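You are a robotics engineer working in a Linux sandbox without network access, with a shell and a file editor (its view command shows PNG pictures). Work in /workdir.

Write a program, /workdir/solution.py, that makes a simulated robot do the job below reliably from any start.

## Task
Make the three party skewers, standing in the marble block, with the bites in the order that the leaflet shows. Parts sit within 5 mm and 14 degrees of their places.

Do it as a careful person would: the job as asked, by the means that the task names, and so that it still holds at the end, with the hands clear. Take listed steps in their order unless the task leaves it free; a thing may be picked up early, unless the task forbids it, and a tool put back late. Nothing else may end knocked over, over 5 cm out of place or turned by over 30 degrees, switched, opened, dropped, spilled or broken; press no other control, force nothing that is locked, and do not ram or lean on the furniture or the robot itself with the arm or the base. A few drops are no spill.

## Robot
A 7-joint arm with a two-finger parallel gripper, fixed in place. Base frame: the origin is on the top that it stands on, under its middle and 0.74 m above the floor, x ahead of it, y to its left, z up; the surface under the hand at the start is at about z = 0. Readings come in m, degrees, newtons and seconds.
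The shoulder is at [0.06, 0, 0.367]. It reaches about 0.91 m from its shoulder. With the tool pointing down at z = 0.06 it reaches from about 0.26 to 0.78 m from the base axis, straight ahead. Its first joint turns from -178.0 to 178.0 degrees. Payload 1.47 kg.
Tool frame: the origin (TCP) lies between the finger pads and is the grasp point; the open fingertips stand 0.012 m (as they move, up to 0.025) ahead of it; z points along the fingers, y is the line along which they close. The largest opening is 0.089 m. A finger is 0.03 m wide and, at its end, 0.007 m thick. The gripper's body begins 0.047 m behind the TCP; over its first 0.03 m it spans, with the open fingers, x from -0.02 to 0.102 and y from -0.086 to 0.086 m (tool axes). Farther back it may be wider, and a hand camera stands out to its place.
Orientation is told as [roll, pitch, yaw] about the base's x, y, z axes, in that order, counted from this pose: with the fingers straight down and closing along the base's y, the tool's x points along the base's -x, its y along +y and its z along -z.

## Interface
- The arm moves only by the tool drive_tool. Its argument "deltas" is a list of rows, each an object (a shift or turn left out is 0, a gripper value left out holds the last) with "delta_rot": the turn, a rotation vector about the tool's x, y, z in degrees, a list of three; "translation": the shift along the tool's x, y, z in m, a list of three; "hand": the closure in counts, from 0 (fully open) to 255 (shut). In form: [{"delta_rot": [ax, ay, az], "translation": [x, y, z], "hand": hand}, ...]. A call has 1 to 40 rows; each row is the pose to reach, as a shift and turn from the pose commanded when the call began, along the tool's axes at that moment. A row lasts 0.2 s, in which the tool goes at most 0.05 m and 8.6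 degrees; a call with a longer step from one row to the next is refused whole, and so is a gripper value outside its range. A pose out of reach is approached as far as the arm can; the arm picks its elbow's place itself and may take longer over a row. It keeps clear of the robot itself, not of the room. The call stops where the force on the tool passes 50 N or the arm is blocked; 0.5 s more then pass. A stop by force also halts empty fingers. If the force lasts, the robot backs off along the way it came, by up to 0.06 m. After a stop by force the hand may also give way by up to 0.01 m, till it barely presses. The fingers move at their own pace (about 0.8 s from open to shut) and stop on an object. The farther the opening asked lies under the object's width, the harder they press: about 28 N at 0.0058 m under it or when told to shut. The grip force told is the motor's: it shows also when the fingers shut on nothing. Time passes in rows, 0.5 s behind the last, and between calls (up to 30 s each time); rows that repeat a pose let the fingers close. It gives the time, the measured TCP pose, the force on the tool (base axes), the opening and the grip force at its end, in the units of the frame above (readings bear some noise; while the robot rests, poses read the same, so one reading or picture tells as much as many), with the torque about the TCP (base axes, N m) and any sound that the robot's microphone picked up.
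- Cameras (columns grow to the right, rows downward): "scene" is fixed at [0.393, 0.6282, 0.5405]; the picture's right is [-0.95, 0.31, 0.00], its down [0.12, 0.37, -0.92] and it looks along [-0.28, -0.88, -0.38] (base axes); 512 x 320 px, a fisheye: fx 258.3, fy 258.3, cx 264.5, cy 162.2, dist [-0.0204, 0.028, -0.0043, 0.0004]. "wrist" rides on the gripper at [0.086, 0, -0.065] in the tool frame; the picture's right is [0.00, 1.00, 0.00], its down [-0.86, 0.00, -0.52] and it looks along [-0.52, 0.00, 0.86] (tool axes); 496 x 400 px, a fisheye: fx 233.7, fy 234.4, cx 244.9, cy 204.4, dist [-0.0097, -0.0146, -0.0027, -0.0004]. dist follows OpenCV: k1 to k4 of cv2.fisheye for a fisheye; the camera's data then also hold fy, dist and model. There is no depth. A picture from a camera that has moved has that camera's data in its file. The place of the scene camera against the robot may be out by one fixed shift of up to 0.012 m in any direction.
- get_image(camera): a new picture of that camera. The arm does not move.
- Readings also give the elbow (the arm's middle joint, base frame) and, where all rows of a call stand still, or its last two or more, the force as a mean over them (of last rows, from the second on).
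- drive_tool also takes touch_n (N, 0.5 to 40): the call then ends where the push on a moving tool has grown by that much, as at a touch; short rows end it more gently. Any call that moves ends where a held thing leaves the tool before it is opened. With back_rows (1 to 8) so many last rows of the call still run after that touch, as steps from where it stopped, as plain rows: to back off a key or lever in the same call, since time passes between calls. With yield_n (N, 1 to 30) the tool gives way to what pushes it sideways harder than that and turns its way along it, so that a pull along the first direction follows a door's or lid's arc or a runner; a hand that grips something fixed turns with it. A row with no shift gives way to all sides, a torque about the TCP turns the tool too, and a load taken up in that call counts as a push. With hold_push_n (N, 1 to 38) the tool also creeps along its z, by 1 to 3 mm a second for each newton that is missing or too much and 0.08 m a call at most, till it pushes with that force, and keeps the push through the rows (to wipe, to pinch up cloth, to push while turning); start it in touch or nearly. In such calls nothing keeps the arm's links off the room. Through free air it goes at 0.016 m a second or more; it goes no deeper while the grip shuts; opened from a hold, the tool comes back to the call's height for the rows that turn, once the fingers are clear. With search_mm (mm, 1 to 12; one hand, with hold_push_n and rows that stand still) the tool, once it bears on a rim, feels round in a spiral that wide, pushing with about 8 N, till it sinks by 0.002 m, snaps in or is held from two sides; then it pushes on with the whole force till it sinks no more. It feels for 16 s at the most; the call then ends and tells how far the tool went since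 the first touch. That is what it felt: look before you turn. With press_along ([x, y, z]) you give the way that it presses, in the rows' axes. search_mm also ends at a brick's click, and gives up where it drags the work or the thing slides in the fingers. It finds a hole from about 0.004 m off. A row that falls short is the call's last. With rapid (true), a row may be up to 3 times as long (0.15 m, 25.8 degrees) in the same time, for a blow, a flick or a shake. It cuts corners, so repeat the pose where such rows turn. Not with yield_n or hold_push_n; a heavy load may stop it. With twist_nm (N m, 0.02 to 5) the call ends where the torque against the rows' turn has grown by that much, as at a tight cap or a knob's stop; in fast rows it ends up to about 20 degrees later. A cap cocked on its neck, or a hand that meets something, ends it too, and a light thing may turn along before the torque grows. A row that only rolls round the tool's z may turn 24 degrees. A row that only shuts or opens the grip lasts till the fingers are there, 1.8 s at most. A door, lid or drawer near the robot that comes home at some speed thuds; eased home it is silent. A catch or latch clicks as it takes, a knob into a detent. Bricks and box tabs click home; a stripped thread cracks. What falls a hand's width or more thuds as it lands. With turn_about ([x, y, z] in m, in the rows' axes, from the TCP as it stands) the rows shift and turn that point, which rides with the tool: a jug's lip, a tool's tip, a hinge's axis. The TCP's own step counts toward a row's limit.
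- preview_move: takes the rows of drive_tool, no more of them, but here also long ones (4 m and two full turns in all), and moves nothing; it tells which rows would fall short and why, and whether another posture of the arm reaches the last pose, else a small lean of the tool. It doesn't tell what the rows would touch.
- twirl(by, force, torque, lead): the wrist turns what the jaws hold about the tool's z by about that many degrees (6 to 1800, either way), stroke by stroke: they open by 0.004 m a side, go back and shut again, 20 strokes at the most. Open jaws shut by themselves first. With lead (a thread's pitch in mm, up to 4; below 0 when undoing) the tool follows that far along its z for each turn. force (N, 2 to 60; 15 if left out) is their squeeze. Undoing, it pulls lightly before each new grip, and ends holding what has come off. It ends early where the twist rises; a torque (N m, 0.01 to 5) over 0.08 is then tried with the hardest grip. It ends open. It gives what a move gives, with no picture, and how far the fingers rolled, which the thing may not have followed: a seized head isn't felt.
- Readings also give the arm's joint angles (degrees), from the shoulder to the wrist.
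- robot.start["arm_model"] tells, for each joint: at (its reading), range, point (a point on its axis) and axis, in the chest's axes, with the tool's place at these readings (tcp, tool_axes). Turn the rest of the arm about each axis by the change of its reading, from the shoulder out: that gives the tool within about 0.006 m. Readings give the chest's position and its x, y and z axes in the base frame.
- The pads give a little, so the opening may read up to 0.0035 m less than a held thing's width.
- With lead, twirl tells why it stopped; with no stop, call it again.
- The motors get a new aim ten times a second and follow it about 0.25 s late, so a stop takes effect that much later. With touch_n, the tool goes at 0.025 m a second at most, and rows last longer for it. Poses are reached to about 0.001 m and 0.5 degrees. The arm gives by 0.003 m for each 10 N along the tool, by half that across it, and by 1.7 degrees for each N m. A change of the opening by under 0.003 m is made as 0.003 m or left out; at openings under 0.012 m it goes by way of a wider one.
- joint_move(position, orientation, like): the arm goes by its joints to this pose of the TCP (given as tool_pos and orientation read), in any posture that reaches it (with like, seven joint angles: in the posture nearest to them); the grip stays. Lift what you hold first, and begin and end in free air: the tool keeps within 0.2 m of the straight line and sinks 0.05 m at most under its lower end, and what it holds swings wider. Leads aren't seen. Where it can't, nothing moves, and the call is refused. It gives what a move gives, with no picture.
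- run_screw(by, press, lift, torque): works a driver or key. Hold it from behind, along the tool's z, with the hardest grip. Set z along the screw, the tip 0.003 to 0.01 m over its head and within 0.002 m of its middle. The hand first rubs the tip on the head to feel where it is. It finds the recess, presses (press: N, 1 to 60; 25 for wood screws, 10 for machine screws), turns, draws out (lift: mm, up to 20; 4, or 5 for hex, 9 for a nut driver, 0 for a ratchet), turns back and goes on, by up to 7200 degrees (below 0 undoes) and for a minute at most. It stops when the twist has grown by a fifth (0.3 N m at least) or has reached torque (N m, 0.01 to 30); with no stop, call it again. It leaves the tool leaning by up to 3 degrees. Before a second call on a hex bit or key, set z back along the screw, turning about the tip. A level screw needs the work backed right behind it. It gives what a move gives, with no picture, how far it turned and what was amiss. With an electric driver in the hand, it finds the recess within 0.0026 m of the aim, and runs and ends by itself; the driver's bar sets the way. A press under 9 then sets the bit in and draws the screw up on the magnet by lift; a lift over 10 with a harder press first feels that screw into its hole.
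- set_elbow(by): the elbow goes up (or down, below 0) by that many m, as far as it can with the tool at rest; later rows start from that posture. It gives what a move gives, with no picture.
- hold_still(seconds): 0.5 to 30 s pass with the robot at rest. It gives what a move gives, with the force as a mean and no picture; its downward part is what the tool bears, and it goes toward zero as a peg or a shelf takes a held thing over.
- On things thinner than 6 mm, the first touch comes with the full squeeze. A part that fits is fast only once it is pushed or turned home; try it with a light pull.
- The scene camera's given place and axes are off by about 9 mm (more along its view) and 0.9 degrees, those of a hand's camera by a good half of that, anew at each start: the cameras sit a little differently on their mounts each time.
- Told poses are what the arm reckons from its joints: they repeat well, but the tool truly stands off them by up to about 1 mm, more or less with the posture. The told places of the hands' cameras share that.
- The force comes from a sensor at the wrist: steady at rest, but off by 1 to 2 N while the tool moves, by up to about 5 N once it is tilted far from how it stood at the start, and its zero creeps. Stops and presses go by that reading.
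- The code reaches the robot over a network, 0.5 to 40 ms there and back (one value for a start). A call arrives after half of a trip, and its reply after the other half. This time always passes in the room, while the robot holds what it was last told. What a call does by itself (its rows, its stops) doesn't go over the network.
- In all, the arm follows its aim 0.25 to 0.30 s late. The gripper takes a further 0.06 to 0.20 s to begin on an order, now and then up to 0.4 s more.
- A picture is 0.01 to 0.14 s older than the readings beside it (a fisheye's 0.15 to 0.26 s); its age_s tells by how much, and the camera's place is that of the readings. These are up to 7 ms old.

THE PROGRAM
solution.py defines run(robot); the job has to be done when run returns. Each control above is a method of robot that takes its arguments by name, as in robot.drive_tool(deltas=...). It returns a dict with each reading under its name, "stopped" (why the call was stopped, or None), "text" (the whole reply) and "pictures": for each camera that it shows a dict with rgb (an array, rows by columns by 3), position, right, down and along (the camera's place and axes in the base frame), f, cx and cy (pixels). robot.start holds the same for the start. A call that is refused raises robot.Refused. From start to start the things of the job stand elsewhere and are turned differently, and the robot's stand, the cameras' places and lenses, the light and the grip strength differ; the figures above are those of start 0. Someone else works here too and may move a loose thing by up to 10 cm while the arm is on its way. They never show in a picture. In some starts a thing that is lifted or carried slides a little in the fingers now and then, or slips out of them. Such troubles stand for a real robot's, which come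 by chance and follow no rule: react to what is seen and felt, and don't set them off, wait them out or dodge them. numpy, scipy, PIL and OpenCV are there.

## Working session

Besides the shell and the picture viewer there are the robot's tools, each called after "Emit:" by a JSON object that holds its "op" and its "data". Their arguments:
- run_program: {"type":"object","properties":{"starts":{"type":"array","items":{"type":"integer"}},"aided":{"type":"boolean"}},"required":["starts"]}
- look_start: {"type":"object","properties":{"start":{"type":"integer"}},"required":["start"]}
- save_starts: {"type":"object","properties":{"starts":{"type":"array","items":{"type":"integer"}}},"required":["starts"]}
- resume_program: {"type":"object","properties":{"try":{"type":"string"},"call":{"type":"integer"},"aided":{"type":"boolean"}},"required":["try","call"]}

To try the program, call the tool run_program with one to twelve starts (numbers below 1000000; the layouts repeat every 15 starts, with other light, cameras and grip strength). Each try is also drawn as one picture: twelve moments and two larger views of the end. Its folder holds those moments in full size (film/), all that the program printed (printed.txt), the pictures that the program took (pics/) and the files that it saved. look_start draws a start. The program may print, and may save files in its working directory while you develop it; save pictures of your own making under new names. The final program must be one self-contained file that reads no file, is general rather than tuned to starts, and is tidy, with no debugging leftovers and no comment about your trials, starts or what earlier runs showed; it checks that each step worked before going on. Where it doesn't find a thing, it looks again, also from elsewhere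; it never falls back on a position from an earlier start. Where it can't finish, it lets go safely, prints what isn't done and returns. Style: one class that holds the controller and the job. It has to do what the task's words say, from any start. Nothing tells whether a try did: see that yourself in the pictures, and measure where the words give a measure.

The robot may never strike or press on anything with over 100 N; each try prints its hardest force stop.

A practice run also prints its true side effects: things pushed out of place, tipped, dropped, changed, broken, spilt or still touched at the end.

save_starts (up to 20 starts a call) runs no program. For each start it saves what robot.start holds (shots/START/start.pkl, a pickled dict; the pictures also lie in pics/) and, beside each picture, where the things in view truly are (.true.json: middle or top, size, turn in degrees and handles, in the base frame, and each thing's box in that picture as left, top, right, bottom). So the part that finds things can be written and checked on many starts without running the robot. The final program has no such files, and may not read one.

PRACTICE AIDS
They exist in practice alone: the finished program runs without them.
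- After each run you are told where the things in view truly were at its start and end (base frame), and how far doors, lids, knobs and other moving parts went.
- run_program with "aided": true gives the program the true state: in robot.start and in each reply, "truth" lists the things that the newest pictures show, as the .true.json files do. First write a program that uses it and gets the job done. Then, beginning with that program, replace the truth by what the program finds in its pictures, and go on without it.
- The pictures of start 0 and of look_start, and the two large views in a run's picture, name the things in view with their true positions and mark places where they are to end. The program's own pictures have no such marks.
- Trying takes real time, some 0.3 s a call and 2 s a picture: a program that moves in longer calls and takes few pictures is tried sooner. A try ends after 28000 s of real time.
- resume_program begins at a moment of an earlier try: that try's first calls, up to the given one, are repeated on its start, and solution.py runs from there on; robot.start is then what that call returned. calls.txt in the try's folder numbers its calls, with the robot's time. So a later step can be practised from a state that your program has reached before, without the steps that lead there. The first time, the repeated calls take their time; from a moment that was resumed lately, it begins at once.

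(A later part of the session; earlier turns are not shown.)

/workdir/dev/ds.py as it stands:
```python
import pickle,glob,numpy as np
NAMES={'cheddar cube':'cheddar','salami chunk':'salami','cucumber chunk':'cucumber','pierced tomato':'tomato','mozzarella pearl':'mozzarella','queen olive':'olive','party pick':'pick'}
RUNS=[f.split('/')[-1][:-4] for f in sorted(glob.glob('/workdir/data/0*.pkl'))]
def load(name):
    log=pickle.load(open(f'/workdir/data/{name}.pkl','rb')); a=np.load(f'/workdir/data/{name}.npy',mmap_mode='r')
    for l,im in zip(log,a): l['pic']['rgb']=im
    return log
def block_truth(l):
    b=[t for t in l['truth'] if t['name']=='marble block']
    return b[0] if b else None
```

```bash
cd /workdir; sed -n 1,290p dev/p3.py
```

```text
    # Looking

    def view_of(self, picture):
        spheres = hand_spheres(self.opening)
        spheres = spheres[spheres[:, 0] < 0.04]
        return make_view(picture, self.mount, np.c_[self.tcp + spheres[:, :3] @ self.axes.T, spheres[:, 3]])

    def look(self):
        self.read(self.robot.hold_still(seconds=0.5))
        self.feel_grip()
        return self.view_of(self.robot.get_image(camera="wrist")["pictures"]["wrist"])

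    def look_at(self, point, distance, headings, tilts, lowest=0.0):
        """A picture of a point from the handiest of the given sides, or None if the arm reaches none."""
        headings, ranks, scales = np.array(list(product(headings, range(len(tilts)), (1, 1.3)))).T
        axes = attitude(headings, np.take(tilts, np.int32(ranks)))
        tcp = point - axes @ CAMERA_IN_TOOL - axes @ CAMERA_SIGHT * distance * scales[:, None]
        tcp[:, 2] = np.clip(tcp[:, 2], lowest, HIGHEST)
        cost, joints = self.rate(tcp, axes, np.zeros(3), self.load_spheres())
        screens = self.fixtures() + self.floors() + self.skewer_boxes()
        screens = [screen for screen in screens if distance_from([screen], point) > 0.005]
        hidden = distance_from(screens, np.linspace(point, tcp + axes @ CAMERA_IN_TOOL, 50)[2:]).min(0) < 0.005
        cost += np.abs(joints - self.joints).max(1) / 100 + ranks + 20 * (scales - 1) + 6 * hidden
        for best in cost.argsort()[:4]:
            if np.isfinite(cost[best]) and self.route(joints[best]):
                self.travel(joints[best])
                return self.look()
        return None

    def look_round(self, point, distance, sides, tilts, lowest=0.0):
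        """Pictures of a point from those of the sides that the arm reaches."""
        views = [self.look_at(point, distance, fan(side, 15, 30), tilts, lowest) for side in sides]
        return [view for view in views if view]

    def block_heading(self):
        return heading_of(self.block.frame[:, 0])

    def look_at_block(self, side, distance, tilts):
        headings = fan(self.block_heading() + side, 20, 35)
        return self.look_at(self.block.centre + UP * BLOCK_TOP, distance, headings, tilts)

    def set_block(self, block):
        """Note the block's place, its first hole on the left as the leaflet shows it."""
        about_face = self.leaflet and block.frame[:, 0] @ self.leaflet.frame[:, 0] < 0
        self.block = block_at(block.centre, block.frame @ turn(UP, 180 if about_face else 0))

    def find_kit(self):
        """Find the block and both trays, turning round on the spot if need be; the leaflet stands behind them."""
        view, spot, trays = self.look(), self.aim * FLAT + UP * SURVEY_HEIGHT, []
        self.drive(spot)
        for swing in (0, 120, 240, 60, 180, 300):
            if swing:
                sides = fan(heading_of(-self.axes[:, 1]) + swing, 20)
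                view = self.look_at(spot * FLAT, 0.4, sides, (10,), SURVEY_HEIGHT) or view
            block = find_block(view, view.eye + 0.3 * view.axes[:, 2], 0.4)
            if block.support < 0.3:
                continue
            self.set_block(block)
            sides = self.block_heading() + swing + np.array([90, -90, 75, -75, 105, -105])
            view = self.look_at(self.block.centre, 0.4, sides, (20, 10), SURVEY_HEIGHT - 0.01) or view
            block = find_block(view, block.centre, 0.3)
            if block.support < 0.45:
                continue
            for tray in find_trays(view, block):
                trays = [tray] + [other for other in trays if length(other.centre - tray.centre) > 0.25][:1]
            if len(trays) == 2:
                middle, row = (trays[0].centre + trays[1].centre) / 2, trays[1].centre - trays[0].centre
                frame = turn(UP, heading_of(row * np.sign(np.cross(row, middle)[2])))
                self.leaflet = Record(kind="leaflet", centre=middle + frame @ [0, 0.175, 0.003], frame=frame)
                self.trays, self.white = trays, np.mean([tray.colour for tray in trays], 0)
                self.keep_out = [box(tray.centre, TRAY_HALF + UP * PICK_TIP, tray.frame) for tray in trays]
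                self.set_block(block)
                return view
        raise Setback("the block and the trays are not in sight")

    def calibrate(self, overview):
        """Learn how the camera sits on the hand by viewing the block from several sides."""
        views, sightings = [], []
        stations = ((270, 0, 0.2), (270, 35, 0.17), (180, 15, 0.2), (90, 0, 0.2), (90, -25, 0.2), (0, 15, 0.2))
        for side, tilt, distance in ((None, 0, 0), *stations):
            view = overview if side is None else self.look_at_block(side, distance, (tilt, tilt + 12))
            block = view and find_block(view, self.block.centre, 0.12)
            if block and block.support > 0.45:
                self.set_block(block)
                views.append(view)
                sightings.append(Record(kind="block", centre=block.centre, frame=self.block.frame))
        if len(views) < 4:
            raise Setback("the block is not seen from enough sides")
        rough, _, _ = solve_mount(views, sightings)
        views = [mounted(view, rough) for view in views]
        leeways = on_table(0.015, 2), on_table(0.002, 1, 0.003)
        sightings = [fit_twice([view], block_at(seen.centre, seen.frame), *leeways)
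                     for view, seen in zip(views, sightings)]
        fine, block, misses = solve_mount(views, sightings)
        if np.sum(misses < 0.8) < max(4, len(views) - 1):
            raise Setback("the views of the block disagree")
        self.mount = self.mount + rough + fine
        self.set_block(block)
        self.veins = np.median([veins_of(mounted(view, fine), self.block) for view in views], 0)
        return mounted(overview, rough + fine)

    def read_leaflet(self, overview):
        views, costs = [overview], 0
        for side, distance in ((-90, 0.22), (-70, 0.19), (-110, 0.19), (-90, 0.28)):
            panel = self.leaflet.centre + self.leaflet.frame @ turn(AHEAD, LEAFLET_SLOPE) @ [0.05, 0.075, 0]
            view = self.look_at(panel, distance, fan(heading_of(self.leaflet.frame[:, 0]) + side, 15, 30), (-20, -10))
            if view is None:
                continue
            views.append(view)
            middles = [self.leaflet.centre + self.leaflet.frame[:, 0] * shift for shift in (-0.03, 0, 0.03)]
            guesses = [fit(views, altered(self.leaflet, centre=middle), on_table(0.03, 7)) for middle in middles]
            leaflet = max(guesses, key=lambda guess: guess.support)
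            leaflet = fit(views, leaflet, on_table(0.01, 2, 0.004))
            seen = read_recipe(view, leaflet) if leaflet.support > 0.55 else None
            if seen is not None:
                self.leaflet, costs = leaflet, costs + seen
                recipe, lead = best_recipe(costs)
                if recipe and lead > 0.025:
                    return recipe
        raise Setback("the leaflet cannot be read")

    def resting(self, view, spot, kind, frame):
        """A bite where the line of sight through a spot first meets something to rest on."""
        height = SIZES[kind][1 if frame[2, 2] > 0.5 else 0] / 2
        for floor in self.floors() + [box([0, 0, 0], [9, 9, 0])]:
            top = floor[1][2]
            centre = view.eye + (spot - view.eye) * (top + height - view.eye[2]) / (spot - view.eye)[2]
            if distance_from([floor], centre * FLAT) <= 0:
                return Record(kind=kind, centre=centre, frame=frame)

    def identify(self, view, spot):
        """The bite, upright or else lying, that fits a spot in a picture best, or None."""
        misfits, guesses = colour_misfit(view, spot, self.white), []
        kinds = [kind for kind in misfits if misfits[kind] < min(5, min(misfits.values()) + 2.5)]
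        solids = [floor for floor in self.floors() if floor[1][2] > TRAY_FLOOR]
        for lean, kind in product((0, 90), kinds):
            if lean and any(bite.likeness > 0.6 for bite in guesses):
                break
            yaws = (0, 45, 90, 135) if lean else (0, 30, 60) if kind == "cheddar" else (0,)
            for yaw in yaws:
                bite = self.resting(view, spot, kind, turn(UP, yaw) @ turn(LEFT, lean))
                bite = fit([view], bite, on_table(0.008, 25 if len(yaws) > 1 else 0))
                misfit = colour_misfit(view, bite.centre + UP * 0.005, self.white)[kind]
                unusual = lean / 1500 + 0.12 * (floor_height(solids, bite.centre) > 0)
                bite.likeness = bite.support - 0.05 * misfit - unusual
                if distance_from(solids, bite.centre) > 0.005:
                    guesses.append(bite)
        return max(guesses, key=lambda bite: bite.likeness, default=None)

    def note_bites(self, view, reach=0.25):
        """Note the loose bites that a picture shows clearly, and return the doubtful ones, the best first."""
        picks = [bounds(thing) for thing in self.loose if thing.kind == "pick"]
        screens, doubtful = self.fixtures() + self.skewer_boxes() + picks, []
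        for spot in find_spots(view, reach):
            in_sight = distance_from(screens, np.linspace(spot, view.eye, 80)).min() > 0
            bite = self.identify(view, spot) if in_sight else None
            if bite is None or any(length((bite.centre - place) * FLAT) < 0.015 for place in self.ruled_out):
                continue
            known = [thing for thing in self.loose if length((bite.centre - thing.centre) * FLAT) < 0.018]
            if known:
                if known[0].kind not in (bite.kind, "pick") and bite.likeness > known[0].likeness:
                    vars(known[0]).update(vars(bite))
            elif bite.likeness > 0.45 and upright(bite):
                self.loose.append(bite)
            elif bite.likeness > 0.2:
                doubtful.append(bite)
        return sorted(doubtful, key=lambda bite: -bite.likeness)

    def note_picks(self, view):
        for foot in self.sockets()[:3]:
            pick = Record(kind="pick", centre=foot + UP * PICK_LENGTH / 2, frame=np.eye(3), likeness=1.0)
            pick = fit([view], pick, on_table(0.006))
            if pick.support > 0.31 and all(length(pick.centre - known.centre) > 0.018 for known in self.loose):
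                self.loose.append(pick)

    def stray_pick(self, views, around, earlier=()):
        """The likeliest pick round a place; of the known ones only `earlier` counts."""
        screens = self.fixtures() + self.rims() + self.skewer_boxes()
        screens += [bounds(thing) for thing in self.loose if all(thing is not pick for pick in earlier)]
        screens += [box(self.holder.centre, HOLDER_HALF + [0.01, 0.006, 0.04], self.holder.frame)]
        return find_pick(views, around, self.white, self.floors(), self.sockets(), screens, earlier)

    def look_at_holder(self):
        across = heading_of(self.holder.frame[:, 1]) + np.array([0, 180, -25, 25, 155, 205])
        return self.look_at(self.holder.centre + UP * 0.04, 0.25, across, (5, -10, 15), PICK_TIP + 0.047)

    def take_stock(self):
        """Find the holder and all that lies on the trays."""
        views = [self.look_at(tray.centre, 0.32, ALL_SIDES, (20, 30, 10), PICK_TIP + 0.05) for tray in self.trays]
        if None in views:
            raise Setback("a tray cannot be viewed")
        self.trays = [fit_twice([view], tray, on_table(0.03, 4), on_table(0.005, 1))
                      for view, tray in zip(views, self.trays)]
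        holder = find_holder(views, self.trays)
        if holder.support < 0.4:
            raise Setback("the picks' holder is not in sight")
        self.holder, self.loose, self.ruled_out = holder, [], []
        view = self.look_at_holder()
        if view:
            self.holder = fit(views + [view], holder, on_table(0.005, 2))
            self.note_picks(view)
        for view in views:
            self.note_bites(view)
        if self.lacking("pick") <= 0:
            self.keep_out = []
        for kind in ["pick", *COLOURS]:
            self.search(kind)

    def survey(self):
        overview = self.calibrate(self.find_kit())
        self.recipe = self.read_leaflet(overview)
        self.take_stock()

    def lacking(self, kind):
        """How many things of a kind are neither on a skewer nor known to lie somewhere."""
        known = sum(self.skewers, []) + [thing.kind for thing in self.loose]
        return (3 if kind == "pick" else 2) - known.count(kind)

    def sightings(self, kind, place):
        """Look at a place, note what is clear to see there, and return what might be a thing of a kind."""
        if kind == "pick":
            sides = heading_of(self.shoulder - place) + np.array([-60, 60, 180])
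            views = self.look_round(place + UP * 0.03, 0.3, sides, (-5, 5), 0.225)
            pick = views and self.stray_pick(views, place)
            return [pick] if pick and pick.likeness > 0.18 else []
        distance, lowest = (0.24, 0) if self.attempt > 1 and self.attempt % 2 == 0 else (0.32, PICK_TIP + 0.05)
        view = self.look_at(place, distance, ALL_SIDES, (20, 30, 10, 0, 45, -15), lowest)
        return [bite for bite in self.note_bites(view) if bite.kind == kind][:2] if view else []

    def search(self, kind):
        """Look over the table for what is lacking of a kind, outward from where it was last."""
        if self.lacking(kind) <= 0:
            return
        self.set_opening(FULL_OPENING - 0.02)
        view = self.look_at_holder() if kind == "pick" else None
        if view:
            self.note_picks(view)
        for thing in sorted(self.loose, key=lambda thing: thing.likeness):
            if self.lacking(thing.kind) < 0:
                self.inspect(thing)
        last = self.block.centre if self.last_contact is None else self.last_contact * FLAT
        places = np.array(list(product((-0.52, -0.27, 0, 0.27, 0.5), (-0.42, -0.25, -0.08, 0.1), (0,))))
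        places += self.random.uniform(-0.05, 0.05, places.shape)
        places = (self.leaflet.centre + places @ self.leaflet.frame.T) * FLAT
        places = [place for place in places if distance_from(self.fixtures(), place + UP * 0.05) > 0.01]
        for place in [last] + sorted(places, key=lambda place: length(place - last)):
            if self.lacking(kind) <= 0:
                break
            for thing in self.sightings(kind, place):
                if self.lacking(kind) > 0:
                    self.loose.append(thing)
                    if self.inspect(thing) is None:
                        self.ruled_out.append(thing.centre)
        self.keep_out = []

    def inspect(self, thing):
        """Measure a thing from close by and return the pictures; forget it and return None if it is not there."""
        if thing.kind == "pick":
            views, found = self.inspect_pick(thing)
        else:
            views, found = self.inspect_bite(thing)
        others = [other for other in self.loose if other is not thing]
        if found is None or any(length(other.centre - found.centre) < 0.01 for other in others):
            self.forget(thing)
            return None
        vars(thing).update(vars(found))
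        return views

    def inspect_pick(self, pick):
        if upright(pick) and length((pick.centre - self.sockets()[:3]) * FLAT).min() < 0.008:
            view = self.look_at_holder()
            found = fit([view], pick, on_table(0.006)) if view else pick
            return [view] if view else [], found if found.support > 0.27 else None
        sides = heading_of(pick.frame[:, 1]) + np.arange(0, 360, 90)
        views = self.look_round(pick.centre, 0.22, sides, (-10, 0, 10, 25, 40), 0.2 * upright(pick))
        found = self.stray_pick(views, pick.centre, [pick]) if len(views) > 1 else pick
        return views, found if found.likeness > 0.25 and found.support > 0.33 else None

    def inspect_bite(self, bite):
        """A bite that does not show its bore from above is viewed from all round."""
        view = self.look_at(bite.centre, 0.2, ALL_SIDES, (25, 15, 35, 0, 50, -15))
        if view is None:
            return [], bite if bite.likeness > 0.45 else None
        self.note_bites(view, 0.12)
        found = self.identify(view, bite.centre)
        if found is None or found.likeness < 0.2:
            return [view], None
        if upright(found) and found.likeness > 0.4 and bore_shade([view], found, UP[None])[0] > 0.3:
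            return [view], found
```

```bash
cd /workdir; sed -n 290,560p dev/p3.py
```

```text
            return [view], found
        self.set_opening(FULL_OPENING - 0.02)
        sides = heading_of(found.frame[:, 0]) + np.arange(0, 360, 90)
        views = [view] + self.look_round(found.centre, 0.18, sides, (-25, -15, -5, 5))
        found = find_attitude(views, found)
        if abs(found.frame[2, 2]) > 0.96:
            level = turn(UP, heading_of(found.frame[:, 1]))
            found = fit(views, self.resting(view, found.centre, found.kind, level), on_table(0.003, 30))
        bore_seen = bore_shade(views, found, found.frame[None, :, 2])[0] > 0.25
        return views, found if found.support > (0.3 if bore_seen else 0.45) else None

    def find_block_again(self):
        """Find the block from above after it has been moved, and measure it from two sides."""
        self.keep_out = [box(self.block.centre, BLOCK_HALF + [0.1, 0.1, PICK_TIP], self.block.frame)]
        self.drive(self.aim * FLAT + UP * max(self.aim[2], 0.31 if self.held and self.held.kind == "pick" else 0.23))
        view = self.look_at(self.block.centre, 0.36, ALL_SIDES, (20, 10), self.aim[2])
        block = view and match_block(view, self.block, self.veins, 0.13, 46)
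        if not block or block.likeness < 0.2:
            raise Setback("the block is not in sight")
        self.set_block(block)
        self.keep_out = []
        views = [self.look_at_block(side, 0.25, (0, 10, 20)) for side in (90, -90)]
        self.set_block(fit([view] + [view for view in views if view], self.block, on_table(0.003, 1.5)))

    def shows_block(self, view):
        """Whether enough of the block's top is in a picture to tell its place."""
        top = patch(self.block.centre + UP * BLOCK_TOP, self.block.frame, BLOCK_HALF[:2], 0.005)
        return sample(view.free, project(view, top)).mean() > 0.2

    def block_stays(self, view):
        """Whether a picture shows the block where it is thought to be, judged across the line of sight."""
        sight = self.block.centre + UP * BLOCK_TOP - view.eye
        shift = match_block(view, self.block, self.veins, 0.04, 0).centre - self.block.centre
        return length(np.cross(shift, sight)) < 0.0033 * length(sight)

    def sees_in_place(self, kind, slot):
        """Look at a skewer from the side, and tell whether the next thing for it is on its seat."""
        for sides in ([90, -90, 60, -60, 120, -120], [60, -60, 45, -45], [120, -120, 135, -135], ALL_SIDES):
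            headings = self.block_heading() + np.array(sides)
            self.skewers[slot].append(kind)
            try:
                view = self.look_at(self.hole(slot) + UP * 0.07, 0.22, headings, (-15, -5, 5))
            finally:
                self.skewers[slot].pop()
            if view and not self.block_stays(view):
                self.find_block_again()
            elif view:
                thing = Record(kind=kind, centre=self.seat(kind, slot), frame=self.block.frame)
                thing = fit([view], thing, on_table(0.003, 20 if kind == "cheddar" else 0, 0.003))
                if thing.support > (0.31 if kind == "pick" else 0.42):
                    return True
        return False

    # Handling

    def forget(self, thing):
        self.loose = [other for other in self.loose if other is not thing]

    def confirm(self, thing, views, reach):
        """Measure a thing anew; if the newest picture does not show it, it has to be searched for."""
        found = fit(views, thing, leeway_of(thing, reach))
        least = 0.31 if thing.kind != "pick" else 0.2 if upright(thing) else 0.1
        if fit(views[-1:], found, on_table(0.0015)).support < least:
            self.forget(thing)
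            self.last_contact = thing.centre
            raise Setback(f"the {thing.kind} is not where it was")
        thing.centre, thing.frame = found.centre, found.frame if upright(thing) else leaning(found.frame[:, 2])

    def remoteness(self, thing):
        """Near things are taken first, those found out of reach last, and after some setbacks any."""
        out_of_reach = any(length(thing.centre - place) < 0.03 for place in self.ruled_out)
        chance = 0.1 * max(self.attempt - 2, 0) * self.random.random()
        return length(thing.centre - self.block.centre) + out_of_reach + chance

    def take(self, kind, slot):
        self.search(kind)
        thing = min((thing for thing in self.loose if thing.kind == kind), key=self.remoteness, default=None)
        if thing is None:
            raise Setback(f"no {kind} is in sight")
        views = self.inspect(thing)
        if views is None or thing.kind != kind:
            self.last_contact = thing.centre
            raise Setback(f"the {kind} is not where it was")
        plan = self.plan_grasp(thing, slot)
        if plan is None:
            self.forget(thing)
            self.ruled_out.append(thing.centre)
            raise Setback(f"the {kind} cannot be reached")
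        self.set_opening(plan.opening)
        self.travel(plan.joints)
        views.append(self.look())
        facing = heading_of(thing.frame[:, 1])
        self.confirm(thing, views, 0.004)
        axes = turn(UP, heading_of(thing.frame[:, 1]) - facing) @ plan.axes
        goal = thing.centre - axes @ plan.grip
        if not upright(thing):
            self.drive(goal + plan.rise, axes)
        if not self.drive(goal, axes, step=0.006, touch_n=4):
            if length(self.tcp - goal) > 0.003:
                self.drive(goal + plan.rise)
                raise Setback(f"the fingers touched something on the way to the {kind}")
            self.drive(self.aim + UP * 0.001)
        try:
            self.confirm(thing, views + [self.look()], 0.002)
            self.set_opening(plan.squeeze)
            self.forget(thing)
            tilt = plan.tilt if plan.tilt is None or upright(thing) else seating(thing, axes)[0]
            self.held = altered(thing, squeeze=plan.squeeze, tilt=tilt, taken_with=axes,
                                grip=self.axes.T @ (thing.centre - self.tcp) * [1, 0, 1],
                                in_hand=axes.T @ thing.frame if tilt is None else attitude(0, tilt).T)
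            self.feel_grip()
        except Setback:
            self.set_opening(plan.opening)
            self.drive(goal + plan.rise)
            raise
        self.drive(self.aim + (UP * 0.055 if kind == "pick" and upright(thing) else plan.rise), step=0.012)

    def set_down(self):
        """Put the held thing down where it can be taken afresh, and let go."""
        held, plan = self.held, self.plan_set_down()
        if plan is None:
            raise Setback(f"there is no room to put the {held.kind} down")
        self.travel(plan.joints)
        self.drive(plan.centre - plan.axes @ held.grip - UP * 0.003 * (held.kind == "pick"), step=0.005, touch_n=2)
        self.release()
        self.set_opening(self.opening + 0.014)
        self.drive(self.aim + UP * (0.1 if held.kind == "pick" else 0.06))
        if held.kind == "pick":
            self.keep_out = [box(plan.centre * FLAT, [0.01, 0.01, PICK_TIP])]

    def check_load(self, view, far):
        """How far the held thing has slid up in the fingers: a little either way, or by about `far` if that shows."""
        held = self.held
        centre, frame = self.tcp + self.axes @ held.grip, self.axes @ held.in_hand
        leeway = np.c_[[0.01 * UP, 0.001 * self.axes[:, 1]], np.zeros((2, 3))]
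        near, off = (fit([view], altered(held, centre=centre + UP * shift, frame=frame), leeway, pull=0.025)
                     for shift in (0, far))
        least = 0.22 if held.kind == "pick" else 0.3
        found = off if off.support > max(near.support, least) + 0.06 else near
        return found.centre[2] - centre[2] if found.support > least else 0.0

    def hover(self, slot):
        """Bring the held thing over its slot, make sure of the block's place, and return the plan and a picture."""
        held = self.held
        for just_measured in (False, True, True):
            plan = held.tilt is not None and self.plan_place(held.kind, slot, held.grip, held.tilt)
            if not plan or not np.isfinite(plan.cost):
                raise Setback(f"the {held.kind} has to be taken another way")
            self.travel(plan.joints)
            view = self.look()
            if self.block_stays(view) if self.shows_block(view) else just_measured:
                return plan, view
            self.find_block_again()
        raise Setback("the block is not where it should be")

    def feel_way_in(self, over, entry, low, spacing, pace):
        """Go down at spots round `over` till one lets the load pass the height `entry`, and tell how far it went in."""
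        ways = np.array([np.cross(self.aim_axes[:, 1], UP), self.aim_axes[:, 1]]) * spacing
        for probe in PROBES:
            spot = over + probe @ ways
            self.drive(spot + UP * (entry + 0.008), touch_n=6)
            self.drive(spot + UP * low, step=pace, touch_n=3)
            depth = entry - (self.tcp - over)[2]
            if depth > 0.013:
                return depth
            self.drive(spot + UP * (entry + 0.008))
        raise Setback(f"the {self.held.kind} does not go in")

    def place(self, slot):
        """Stand the held pick in its hole or thread the held bite, and let go."""
        held, kind = self.held, self.held.kind
        plan, view = self.hover(slot)
        slid = min(self.check_load(view, -0.018 if kind == "pick" else 0), 0.002)
        held.grip = held.grip + plan.axes.T @ UP * slid
        over, half = self.hole(slot) - plan.axes @ held.grip, SIZES[kind][1] / 2
        if kind == "pick":
            hole = fit([view], Record(kind="hole", centre=self.hole(slot), frame=np.eye(3)), on_table(0.004), pull=0.02)
            over += (hole.centre - self.hole(slot)) / 2 * (hole.support > 0.45)
            depth = self.feel_way_in(over, BLOCK_TOP + half, plan.low + min(slid, 0) - 0.005, 0.002, 0.002)
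        else:
            depth = self.feel_way_in(over, PICK_TIP + half, plan.low, 0.0026, 0.005)
        view = self.look()
        pushed_back = kind != "pick" and self.check_load(view, 0.018) > max(depth - 0.013, 0.008)
        if pushed_back or self.shows_block(view) and not self.block_stays(view):
            raise Setback(f"the {kind} is not seen to be in")
        self.release()
        self.set_opening(0.024 if kind == "pick" else SIZES[kind][0] + 0.012)
        self.rise()

    def rise(self):
        """Go straight up till the fingers and their load are over the picks' tips, if they are near the block."""
        spheres = self.load_spheres()
        lack = PICK_TIP + 0.012 - (self.tcp[2] + spheres[:, :3] @ self.axes[2] - spheres[:, 3]).min()
        if self.held and self.held.kind == "pick":
            lack -= PICK_TIP - BLOCK_TOP - 0.012
        if lack > 0 and self.block and length((self.tcp - self.block.centre) * FLAT) < 0.13:
            self.drive(self.aim + UP * lack)

    # The job

    def tried(self, action, *arguments):
        """Whether an action went through without a setback; a picture that makes no sense counts as one."""
        try:
            action(*arguments)
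        except (Setback, self.robot.Refused, ValueError, cv2.error) as setback:
            print(f"Setback: {setback}")
            return False
        return True

    def advance(self, kind, slot):
        """Bring one thing to its place from whatever state the last attempt has left."""
        self.rise()
        if self.held:
            self.set_down()
        if self.let_go_at is None or length((self.let_go_at - self.hole(slot)) * FLAT) > 0.03:
            if self.attempt % 4 == 3:
                self.find_block_again()
                self.take_stock()
            self.take(kind, slot)
            self.place(slot)
        seated = self.sees_in_place(kind, slot)
        self.let_go_at = None
        if not seated:
            raise Setback(f"the {kind} is not on its seat")
        self.skewers[slot].append(kind)
        self.last_contact, self.keep_out = None, []

    def empty_hand(self):
        """Be rid of a load that has no place to go; if it cannot be set down properly, lower it till it touches."""
        self.rise()
        if self.held and not self.tried(self.set_down) and self.held:
            self.drive(self.aim * FLAT + UP * FINGERTIP, step=0.005, touch_n=2)
            self.release()
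            self.set_opening(self.opening + 0.014)
            self.drive(self.aim * FLAT + UP * 0.25)

    def withdraw(self):
        """Take the hand well clear of the skewers."""
        sides = self.block_heading() + np.r_[fan(90, 20), fan(-90, 20)]
        if self.look_at(self.block.centre + UP * 0.08, 0.33, sides, (-10, 0, 10), PICK_TIP + 0.11) is None:
            self.drive(self.aim * FLAT + UP * SURVEY_HEIGHT)

    def persist(self, attempts, action, *arguments):
        for self.attempt in range(attempts):
            if self.tried(action, *arguments):
                return True
        return False

    def work(self):
        if not self.persist(4, self.survey):
            print("Not done: the things for the job were not found.")
            return
        orders = [("pick", *order) for order in self.recipe]
        for layer, slot in product(range(5), range(3)):
            if len(self.skewers[slot]) == layer and not self.persist(ATTEMPTS, self.advance, orders[slot][layer], slot):
                self.persist(3, self.empty_hand)
        self.persist(3, self.withdraw)
        for slot, order in enumerate(orders):
            missing = order[len(self.skewers[slot]):]
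            state = f"not done, it lacks {', '.join(missing)}" if missing else ", ".join(order[1:])
            print(f"Skewer {slot + 1}: {state}")
```

View /workdir/runs/044_start409/film.png

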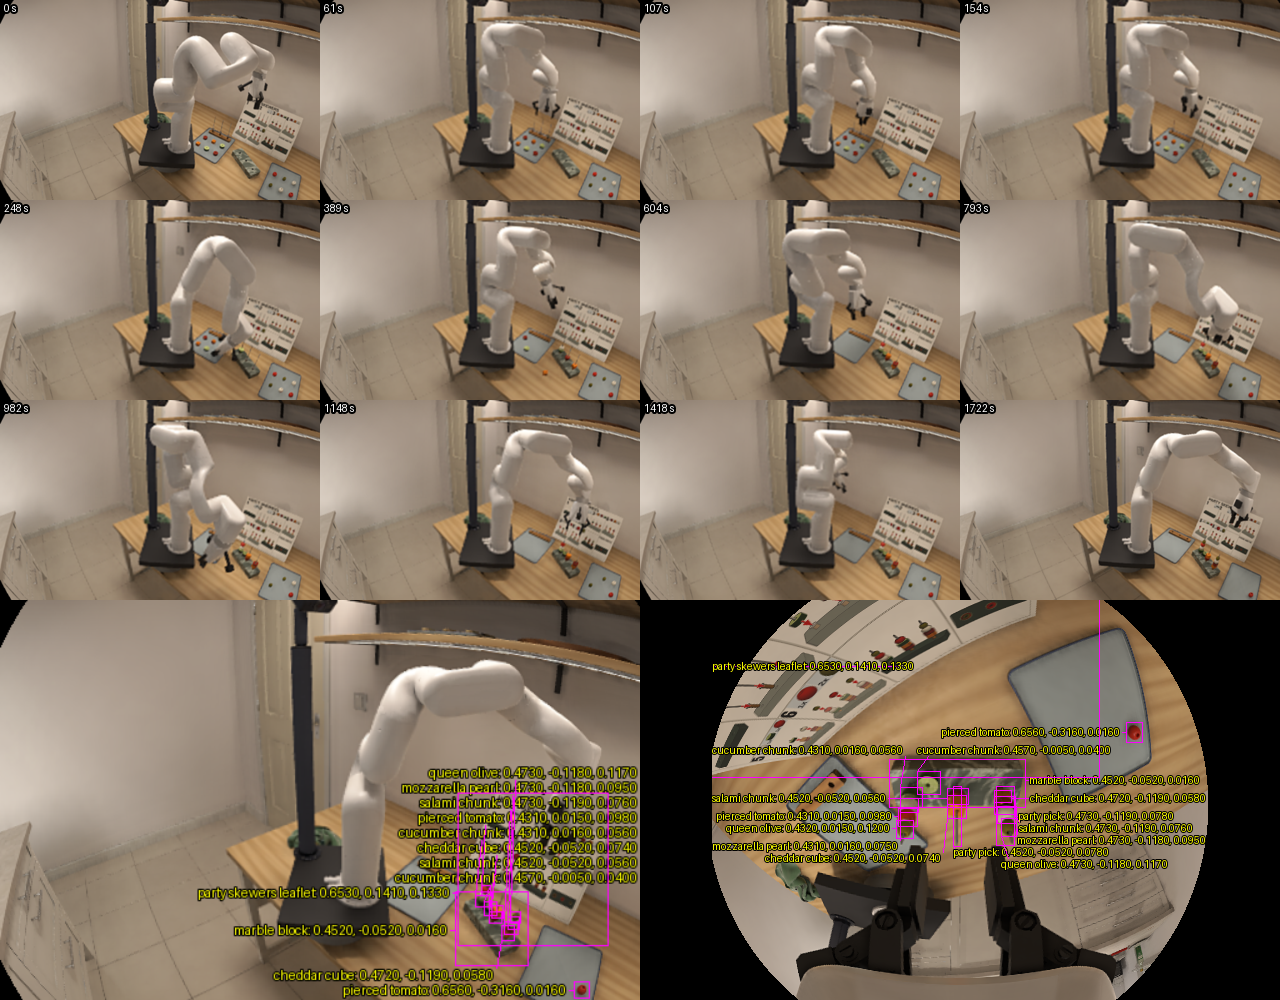

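```bash
cd /workdir/dev; cat lg.py t_plan.py tail_dev.py tail.py mk.sh ed.py; ls; ls ../shots | head -40
```

```text
from vv import *
import glob
def load(run):
    L=pickle.load(open(glob.glob('/workdir/runs/%s/log.pkl'%run)[0],'rb'))
    return L
def W(l,mount=None):
    p,R=pose(l); h=hand_spheres(l['last']['grip_width']); h=h[h[:,0]<0.04]; h[:,:3]=p+h[:,:3]@R.T
    pic=dict(l['pic']); pic['position']=np.array(pic['position']); pic['rgb']=cv2.imdecode(pic['rgb'],1)
    v=make_view(pic,l['mount'] if mount is None else mount,h); v.truth=l['truth']; return v
exec(open('/workdir/dev/p2.py').read()+open('/workdir/dev/p3.py').read())
_ST=pickle.load(open('/workdir/shots/0/start.pkl','rb'))
def maker(l):
    m=SkewerMaker(Record(start=_ST))
    for k in('mount','white','block','leaflet','holder','trays','skewers'): setattr(m,k,l[k])
    m.loose=list(l['loose']); m.read(l['last']); return m
import sys,time; sys.path.insert(0,'/workdir/dev')
from m2 import *; from tr import *
NAMES={'cheddar cube':'cheddar','salami chunk':'salami','cucumber chunk':'cucumber','pierced tomato':'tomato','mozzarella pearl':'mozzarella','queen olive':'olive','party pick':'pick'}
RECIPE=[['cucumber','mozzarella','tomato','olive'],['salami','cheddar','cucumber','tomato'],['cheddar','salami','mozzarella','olive']]
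def alltruth(s):
    T=[]
    for k in range(s%15,55,15):
        for t in truth(k):
            if not any(x['name']==t['name'] and np.linalg.norm(np.subtract(x['centre'],t['centre']))<0.01 for x in T): T.append(t)
    return T
if __name__=='__main__':
  for s in eval(sys.argv[1]):
    st=start(s); M=SkewerMaker(Record(start=st)); T=alltruth(s); o,u,v=kit(s)
    b=[t for t in T if t['name']=='marble block'][0]
    M.block=Record(centre=np.array(b['centre'])*[1,1,0],heading=b['yaw']); M.leaflet=Record(foot=o+0.18*v,heading=heading_of(u))
    M.loose=[Record(kind=NAMES[t['name']],centre=np.array(t['centre']),frame=turn(UP,t['yaw']),floor=0.004) for t in T if t['name'] in NAMES]
    out=[];t0=time.time()
    for kind,slot in [('pick',k) for k in range(3)]+[(RECIPE[k][l],k) for l in range(4) for k in range(3)]:
        c=[t for t in M.loose if t.kind==kind]
        if not c: continue
        th=min(c,key=lambda t:np.linalg.norm(t.centre-M.block.centre)); P=M.plan_grasp(th,slot)
        if not P: out.append(f'{kind[:4]} NONE {th.centre[:2]}')
        else:
            p=P[0]; M.opening=p.opening; r1=M.route(p.joints); M.joints=p.joints; M.held=th; th.grip=p.grip; th.in_hand=attitude(0,p.tilt).T; r2=M.route(p.place.joints); M.joints=p.place.joints; M.held=None
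            out.append(f'{kind[:4]} c{p.cost:.1f}/{p.place.cost:.1f} t{p.tilt} s{p.place.swing} r{len(r1) if r1 else None}{len(r2) if r2 else None}')
            if kind=='pick':
                tp,ax,_,_=M.forward(M.joints[None]); M.joints=M.inverse(tp+UP*0.02,ax,M.joints[None])[0][0]
        M.loose=[t for t in M.loose if t is not th]
        if kind=='pick': M.skewers[slot]=[]
        else: M.skewers[slot].append(kind)
    print(s,round(time.time()-t0,1),' | '.join(out))


import pickle, time, builtins, sys, traceback
OUT=open('out.txt','w')
def note(*a): builtins.print(*a, file=OUT, flush=True)
def print(*a): builtins.print(*a); note('>>', *a)
np.set_printoptions(precision=4, suppress=True, linewidth=200)
NAMES={'cheddar cube':'cheddar','salami chunk':'salami','cucumber chunk':'cucumber','pierced tomato':'tomato','mozzarella pearl':'mozzarella','queen olive':'olive','party pick':'pick','marble block':'block'}
mm=lambda v: np.round(np.array(v)*1000,1)
_fit=fit
def fit(views, thing, leeway, pull=0.01):
    f=_fit(views, thing, leeway, pull); who=sys._getframe(1).f_code.co_name
    if views and who in ('confirm','check_load','place','block_stays','sees_in_place','note_picks','find_block_again','take_stock','inspect_pick'):
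        T=[t for t in getattr(views[-1],'truth',None) or [] if NAMES.get(t['name'])==thing.kind]
        t=min(T,key=lambda t:length(t['centre']-f.centre),default=None)
        note('    fit',who,thing.kind,len(views),'sup %.2f'%f.support,'shift',mm(f.centre-thing.centre),*(['err',mm(f.centre-t['centre']+UP*0.016*(thing.kind=='block')),t['tilt']] if t else []))
    return f
_solve=solve_mount
def solve_mount(*a):
    r=_solve(*a); note('  mount',mm(r[0][:3]),np.degrees(r[0][3:]).round(2),r[2].round(2)); return r
class Spy:
    def __init__(self, robot): self._r=robot; self.truth=None; self.calls=0
    def __getattr__(self, name):
        f=getattr(self._r,name)
        if name in('start','Refused'): return f
        def call(**k):
            try: r=f(**k)
            except self._r.Refused as e:
                note('   !! REFUSED',name,e,k if name=='joint_move' else ''); raise
            self.calls+=1
            if name=='get_image': self.truth=r.get('truth'); self.pic=r['pictures']['wrist']
            elif 'tool_pos' in r:
                self.last={a:b for a,b in r.items() if a not in('pictures','truth')}
                heard=[l for l in r['text'].split('\n') if 'heard' in l]
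                if heard or r.get('stopped'): note('   !!',self.calls,r['clock'],(r.get('stopped') or '')[:52],r['orientation'],r['wrist_torque'],heard,r['tool_pos'],r['ft_force'],r['grip_width'],r['gripper_force'])
            return r
        return call
class Logged(SkewerMaker):
    def look(self):
        v=SkewerMaker.look(self); v.truth=self.robot.truth; f=sys._getframe(1)
        while f.f_code.co_name in('look_at','look_round','look_at_block') or f.f_code.co_name.startswith('<'): f=f.f_back
        pic=dict(self.robot.pic); pic['rgb']=cv2.imencode('.png',pic['rgb'])[1]
        cp=lambda r: r and Record(**vars(r))
        self.log.append(dict(tag=f.f_code.co_name,pic=pic,truth=v.truth,last=self.robot.last,mount=self.mount,white=self.white,veins=self.veins if f.f_code.co_name=='read_leaflet' else None,block=cp(self.block),held=cp(self.held),leaflet=cp(self.leaflet),holder=cp(self.holder),trays=self.trays,loose=[cp(t) for t in self.loose],skewers=[list(s) for s in self.skewers],call=self.robot.calls))
        note('  look',len(self.log)-1,f.f_code.co_name,'call',self.robot.calls,'t',self.robot.last['clock'],'J',self.joints.round())
        return v
    def plan_grasp(self, thing, *a):
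        p=SkewerMaker.plan_grasp(self, thing, *a); note('  plan',thing.kind,thing.centre,p and (p.tilt,'lean %.0f'%np.degrees(np.arcsin(p.axes[2,0])),mm(p.grip),round(float(p.cost),1))); return p
    def err(self,b,truth):
        T=[t for t in truth or [] if NAMES.get(t['name'])==b.kind]; t=min(T,key=lambda t:length(t['centre']-b.centre),default=None)
        return (b.kind,b.centre,'like %.2f sup %.2f lean %.0f'%(b.likeness,b.support,np.degrees(np.arccos(min(1,b.frame[2,2])))),'err',t and mm(b.centre-t['centre']),t and t['tilt'])
    def note_bites(self, view, *a):
        n=len(self.loose); d=SkewerMaker.note_bites(self, view, *a)
        for b in self.loose[n:]: note('    new',*self.err(b,view.truth))
        for b in d[:3]: note('    doubt',*self.err(b,view.truth))
        return d
    def stray_pick(self, views, *a):
        p=SkewerMaker.stray_pick(self, views, *a); note('    stray',len(views),*self.err(p,views[-1].truth)); return p
    def inspect(self, thing):
        v=SkewerMaker.inspect(self, thing); note('   inspected',v and len(v),*self.err(thing,self.robot.truth),*(['shade %.2f'%bore_shade(v,thing,thing.frame[None,:,2])[0]] if v and thing.kind!='pick' else [])); return v
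    def set_opening(self,w):
        SkewerMaker.set_opening(self,w)
        if sys._getframe(1).f_code.co_name=='take' and self.grip_force>0.5 or w in SQUEEZES.values(): note('   grip',w,self.opening,self.grip_force)
    def set_down(self):
        note('  SET DOWN'); SkewerMaker.set_down(self)
    def advance(self, kind, slot):
        note('STEP',kind,slot,self.attempt); return SkewerMaker.advance(self, kind, slot)
def run(robot):
    m=Logged(Spy(robot)); m.log=[]
    try: m.work()
    except Exception: note(traceback.format_exc()); raise
    finally: pickle.dump(m.log, open('log.pkl','wb')); note('END',m.robot.last['clock'],'cpu',time.process_time())
_pl=Logged.place
def place(self,slot):
    note('  hole',self.hole(slot),'block',self.block.centre,round(self.block_heading(),2),'grip',mm(self.held.grip)); return _pl(self,slot)
Logged.place=place

_fw=Logged.feel_way_in
def feel_way_in(self,over,*a):
    if self.held.kind=='pick' and BIAS:
        b=compass(self.random.uniform(0,360))*BIAS; note('   BIAS',mm(np.array([np.cross(self.axes[:,1],UP),self.axes[:,1]])@b)); over=over+b
    n=self.robot.calls; r=None
    try: r=_fw(self,over,*a); return r
    finally: note('   feel',self.held and self.held.kind,'depth',r and mm(r),'probes',(self.robot.calls-n+1)//3)
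Logged.feel_way_in=feel_way_in
BIAS=0


def run(robot):
    SkewerMaker(robot).work()
#!/bin/sh
cd /workdir/dev; cat p0.py > /tmp/s.py; echo >> /tmp/s.py; cat p1.py p2.py p3.py ${1:-tail.py} >> /tmp/s.py; python -m py_compile /tmp/s.py && cp /tmp/s.py /workdir/solution.py; wc -l /workdir/solution.py
class F:
    def __init__(s,n): s.n=n; s.t=open(n).read()
    def __enter__(s): return s
    def __exit__(s,e,*a):
        if e is None: open(s.n,'w').write(s.t)
    def sub(s,a,b,new):
        assert s.t.count(a)==1,(a,s.t.count(a)); i=s.t.index(a); j=s.t.index(b,i) if b else len(s.t); s.t=s.t[:i]+new+s.t[j:]
    def rep(s,a,b):
        assert s.t.count(a)==1,(a,s.t.count(a)); s.t=s.t.replace(a,b)
a1.py
a2.py
base.py
brief.py
cal0.npy
cal1.py
cam.py
col1.py
ds.py
e1.py
e2.py
e3.py
e4.py
ed.py
final_031.py
final_044.py
kin.py
lg.py
m1.py
m2.py
mk.sh
mont.py
old
p0.py
p1.py
p2.py
p3.py
pack.py
pm.py
rep.py
rep2.py
t1.py
t2.py
t3.py
t_al.py
t_al2.py
t_al3.py
t_al4.py
t_att.py
t_bite.py
t_block.py
t_bs.py
t_bs2.py
t_cal.py
t_chk.py
t_chk2.py
t_col.py
t_col2.py
t_det.py
t_drop0.py
t_drop1.py
t_fp.py
t_leaf0.py
t_leaf1.py
t_leaf2.py
t_ln.py
t_map.py
t_mod.py
t_near.py
t_near2.py
t_pg.py
t_pk.py
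t_pk2.py
t_pk3.py
t_pl.py
t_plan.py
t_show.py
t_slide.py
t_slide2.py
t_st.py
t_tray.py
t_v.py
t_x.py
tail.py
tail_dev.py
tail_x.py
tail_y.py
tr.py
vv.py
x_cap.py
x_drop.py
x_slip.py
x_slow.py
0
1
10
11
12
13
14
15
16
17
18
19
2
20
21
22
23
24
25
26
27
28
29
3
30
31
32
33
34
35
36
37
38
39
4
40
41
42
43
44
```

```bash
cd /workdir; sed -n 128,240p dev/p1.py; grep -n "" runs/044_start409/calls.txt | sed -n '1,3p'; wc -l runs/044_start409/calls.txt; ls runs/044_start409/pics | wc -l
```

```text
    pixels = project(view, points)
    across = (project(view, np.vstack(ahead)) - pixels) @ [[0, 1], [-1, 0]]
    shown = sample(view.free, pixels) > 0.5
    return points[shown], pixels[shown], (across / (length(across)[:, None] + 1e-9))[shown]


def clarity(edges, pixels, across):
    """From 0 to 1, how clear an edge runs through each pixel at right angles to `across`."""
    xx, yy, xy = np.moveaxis(sample(edges, 2 * pixels + 0.5), -1, 0)
    cos, sin = np.moveaxis(np.float32(across), -1, 0)
    power = np.abs(xx * cos ** 2 + yy * sin ** 2 + 2 * xy * cos * sin)
    contrast = np.maximum(np.sqrt(power) - 1.5 * np.sqrt(np.abs(xx + yy - power)) - 0.01, 0)
    return contrast / (contrast + 0.06)


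def fit(views, thing, leeway, pull=0.01):
    """The thing, shifted and turned within the rows of `leeway` to where its edges match the pictures best.

    Its `support` tells, from 0 to 1, how much of its outline the pictures show there.
    """
    random, leeway = np.random.default_rng(0), np.array(leeway)
    found = altered(thing, support=0.0)
    leaders = np.zeros((1, len(leeway)))
    for spread, count, sharp, kept in ((1, 2500, 0, 10), (0.2, 800, 0, 3), (0.1, 500, 1, 1), (0.03, 300, 1, 1)):
        tries = np.resize(leaders, (count, len(leeway))) + spread * random.uniform(-1, 1, (count, len(leeway)))
        marks = []
        for view in views:
            points, pixels, across = outline(view, found)
            if len(points) > 10:
                nudges = leeway[:, None, :3] + np.cross(leeway[:, None, 3:], points - found.centre)
                effect = 100 * (project(view, points + 0.01 * nudges) - pixels)
                marks.append(clarity(view.edges[sharp], pixels + np.tensordot(tries - leaders[0], effect, 1), across))
        if not marks:
            break
        support = np.hstack(marks).mean(1)
        ranks = np.argsort(pull * (tries ** 2).sum(1) - support)
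        leaders, found.support = tries[ranks[:kept]], support[ranks[0]]
        found.centre = thing.centre + leaders[0] @ leeway[:, :3]
        found.frame = Rotation.from_rotvec(leaders[0] @ leeway[:, 3:]).as_matrix() @ thing.frame
    return found


def fit_twice(views, thing, coarse, fine):
    return fit(views, fit(views, thing, coarse), fine)


def on_table(reach, swing=0.0, rise=0.0):
    """Leeway for a thing that may have been shifted over the table and turned on it."""
    rows = np.diag([reach, reach, rise, 0, 0, np.radians(swing)])
    return rows[rows.any(1)]


def any_way(thing, reach):
    """Leeway for a thing that may have been shifted and tilted in any direction."""
    tilts = thing.frame.T[:2] * reach / (0.07 if thing.kind == "pick" else 0.02)
    return np.block([[np.eye(3) * reach, np.zeros((3, 3))], [np.zeros((2, 3)), tilts]])


def leeway_of(thing, reach):
    return on_table(reach, 10 if thing.kind == "cheddar" else 0) if upright(thing) else any_way(thing, reach)


# Finding things

def find_block(view, around, reach):
    """The marble block: an oblong that is paler in colour than the table along both its sides."""
    step, guesses = 0.003, []
    grid = patch(around * FLAT + UP * BLOCK_TOP, np.eye(3), (reach + 0.11,) * 2, step)
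    pixels = project(view, grid)
    free, colour = sample(view.free, pixels), tint(sample(view.rgb, pixels))
    warmth = colour[..., :2].sum(2)
    veins = np.minimum(np.abs(colour[..., 2] - cv2.blur(colour[..., 2], (5, 5))), 0.1)
    offsets = patch(np.zeros(3), np.eye(3), (0.13, 0.13), step)
    for heading in range(0, 180, 5):
        along, across, _ = np.moveaxis(offsets @ turn(UP, heading), -1, 0)
        means = []
        for image, region in ((warmth, (np.abs(along) < 0.1) & (np.abs(across) < 0.034)),
                              (warmth, (np.abs(along) < 0.09) & (np.abs(across - 0.06) < 0.018)),
                              (warmth, (np.abs(along) < 0.09) & (np.abs(across + 0.06) < 0.018)),
                              (veins, (np.abs(along) < 0.1) & (np.abs(across) < 0.034))):
            seen = mean_over(free, region)
            means.append(np.where(seen > 0.5, mean_over(free * image, region) / (seen + 1e-6), np.nan))
        score = np.nan_to_num(np.minimum(means[1], means[2]) - means[0] + 2 * means[3], nan=-1)
        guesses.append((score.max(), heading, grid.reshape(-1, 3)[score.argmax()] * FLAT))
    _, heading, centre = max(guesses, key=lambda guess: guess[0])
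    return fit_twice([view], block_at(centre, turn(UP, heading)), on_table(0.03, 5), on_table(0.008, 3, 0.012))


def veins_of(view, block, margin=0.0):
    """The fine pattern of light and dark on the block's top and a margin round it."""
    top = patch(block.centre * FLAT + UP * BLOCK_TOP, block.frame, BLOCK_HALF[:2] + margin, VEIN_STEP)
    pixels = project(view, top)
    light = tint(sample(view.rgb, pixels))[..., 2]
    detail = cv2.GaussianBlur(light, (0, 0), 1) - cv2.GaussianBlur(light, (0, 0), 4)
    return np.tanh(12 * detail) * sample(view.free, pixels)


def match_block(view, block, veins, reach, swing):
    """The block, shifted and turned to where the picture shows its known veins best."""
    guesses = []
    for frame in turn(UP, np.arange(-swing, swing + 1, 2)) @ block.frame:
        scores = cv2.matchTemplate(veins_of(view, altered(block, frame=frame), reach), veins, cv2.TM_CCORR_NORMED)
        down, right = (np.unravel_index(scores.argmax(), scores.shape) - (np.array(scores.shape) - 1) / 2) * VEIN_STEP
        centre = block.centre + frame @ [right, down, 0]
        guesses.append(altered(block, centre=centre, frame=frame, likeness=scores.max()))
    return max(guesses, key=lambda guess: guess.likeness)


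def solve_mount(views, sightings):
    """The camera's true place on the hand and the block's on the table, and how many pixels each sighting is off."""
    marks = patch(UP * BLOCK_TOP, np.eye(3), (0.09, 0.03), 0.03).reshape(-1, 3)[::2]
    seen = np.array([project(view, block.centre + marks @ block.frame.T) for view, block in zip(views, sightings)])

1:1 1.0 s hold_still
2:2 1.0 s get_image
3:3 2.2 s drive_tool
1034 runs/044_start409/calls.txt
532
```

```bash
cd /workdir; cat dev/vv.py | head -30; ls runs/*/log.pkl | sed 's/runs\///; s/\/log.pkl//' | tr '\n' ' '; nproc; free -g | head -2; cat dev/tail_x.py | tail -30; cat dev/brief.py
```

```text
import sys; sys.path.insert(0,'/workdir/dev')
exec(open('/workdir/dev/p0.py').read()+open('/workdir/dev/p1.py').read())
from ds import *
from mont import mont
import time
np.set_printoptions(precision=2,suppress=True,linewidth=200)
def pose(l):
    r=l['last']; return np.array(r['tool_pos']),Rotation.from_euler('xyz',r['orientation'],degrees=True).as_matrix()@TOOL_DOWN
def V(l,mount=np.zeros(6)):
    p,R=pose(l); h=hand_spheres(l['last']['grip_width']); h=h[h[:,0]<0.04]; h[:,:3]=p+h[:,:3]@R.T
    pic=dict(l['pic']); pic['position']=np.array(pic['position']); return make_view(pic,mount,h)
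def draw(v,things,scale=1.0,crop=None,mask=False):
    im=np.uint8(v.rgb[:,:,::-1]).copy()
    if mask: im[v.free<.5]=im[v.free<.5]//2+np.uint8([100,0,100])
    o=np.zeros(2)
    if crop is not None:
        o=np.clip(np.int32(project(v,things[0].centre))-crop//2,0,[496-crop,400-crop]); im=im[o[1]:o[1]+crop,o[0]:o[0]+crop]
    im=cv2.resize(im,None,fx=scale,fy=scale,interpolation=cv2.INTER_CUBIC)
    for t,c in zip(things,[(0,255,0)]+[(255,0,255)]*30):
        for p in outline(v,t)[1]: cv2.circle(im,np.int32((p-o+.5)*scale).tolist(),1 if scale>2 else 0,c,-1)
    return im
def label(im,s): cv2.putText(im,s,(2,12),0,0.42,(0,255,255),1); return im
def show(ims,cols): cv2.imwrite('/workdir/v/m.png',mont(ims,cols))
import os
MOUNTS=pickle.load(open('/workdir/data/mounts.p','rb')) if os.path.exists('/workdir/data/mounts.p') else {}
RUNS=[r for r in RUNS if not r.startswith('013')]
def thing_of(t):
    k=NAMES.get(t['name'],'block'); c=np.array(t['centre'],float)
    if k=='block': c=c*FLAT
    elif c[2]<0.02: c[2]=0.004+SIZES[k][1]/2
004_start0 005_start0 006_start0 007_start0 010_start10 011_start10 012_start19 012_start2 012_start31 012_start33 012_start6 012_start8 013_start31 014_start0 014_start12 014_start3 014_start5 015_start0 015_start12 015_start3 015_start5 016_start0 016_start12 016_start3 016_start5 017_start105 017_start106 017_start107 017_start108 017_start109 017_start110 017_start111 017_start112 017_start114 017_start116 017_start118 017_start119 018_start0 018_start4 019_start1 019_start13 019_start21 019_start7 021_start200 021_start201 021_start202 021_start203 021_start204 021_start205 021_start206 021_start207 021_start208 021_start209 021_start210 021_start211 023_start202 023_start208 023_start211 024_start201 024_start208 025_start201 025_start203 025_start204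 025_start205 026_start203 026_start205 026_start206 026_start207 027_start203 027_start206 027_start207 027_start212 027_start213 027_start214 028_start215 028_start216 028_start217 028_start218 028_start219 028_start220 028_start221 028_start222 029_start215 029_start223 029_start224 029_start225 035_start314 035_start6319 039_start203 039_start211 039_start212 039_start215 039_start314 039_start6319 041_start201 041_start203 041_start208 041_start211 041_start212 041_start215 041_start314 041_start6319 042_start201 042_start203 042_start208 042_start211 042_start212 042_start215 042_start314 042_start6319 043_start203 043_start206 043_start208 043_start211 043_start214 043_start219 2
               total        used        free      shared  buff/cache   available
Mem:               3           0           3           0           0           3

BIAS=0.003
def work(self):
    self.persist(4, self.survey)
    for slot in range(3): self.persist(6, self.advance, 'pick', slot)
Logged.work=work
import sys,glob,re
T=open(glob.glob('/workdir/runs/%s/out.txt'%sys.argv[1])[0]).read().split('\n')
a,b=int(sys.argv[2]),int(sys.argv[3]); looks=[]
for i,l in enumerate(T[a:b],a):
    s=l.strip()
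    if s.startswith('look'): looks.append(s.split()[1]); tag=s.split()[2]; call=s.split()[4]; continue
    if s.startswith('fit') and len(sys.argv)<5 or s.startswith('doubt') and len(sys.argv)<6 or 'changed by as' in s: continue
    if looks: print('   looks',looks[0],'-',looks[-1],tag,'call',call); looks=[]
    print(i,re.sub(r' +',' ',s).replace('array','')[:170])
```

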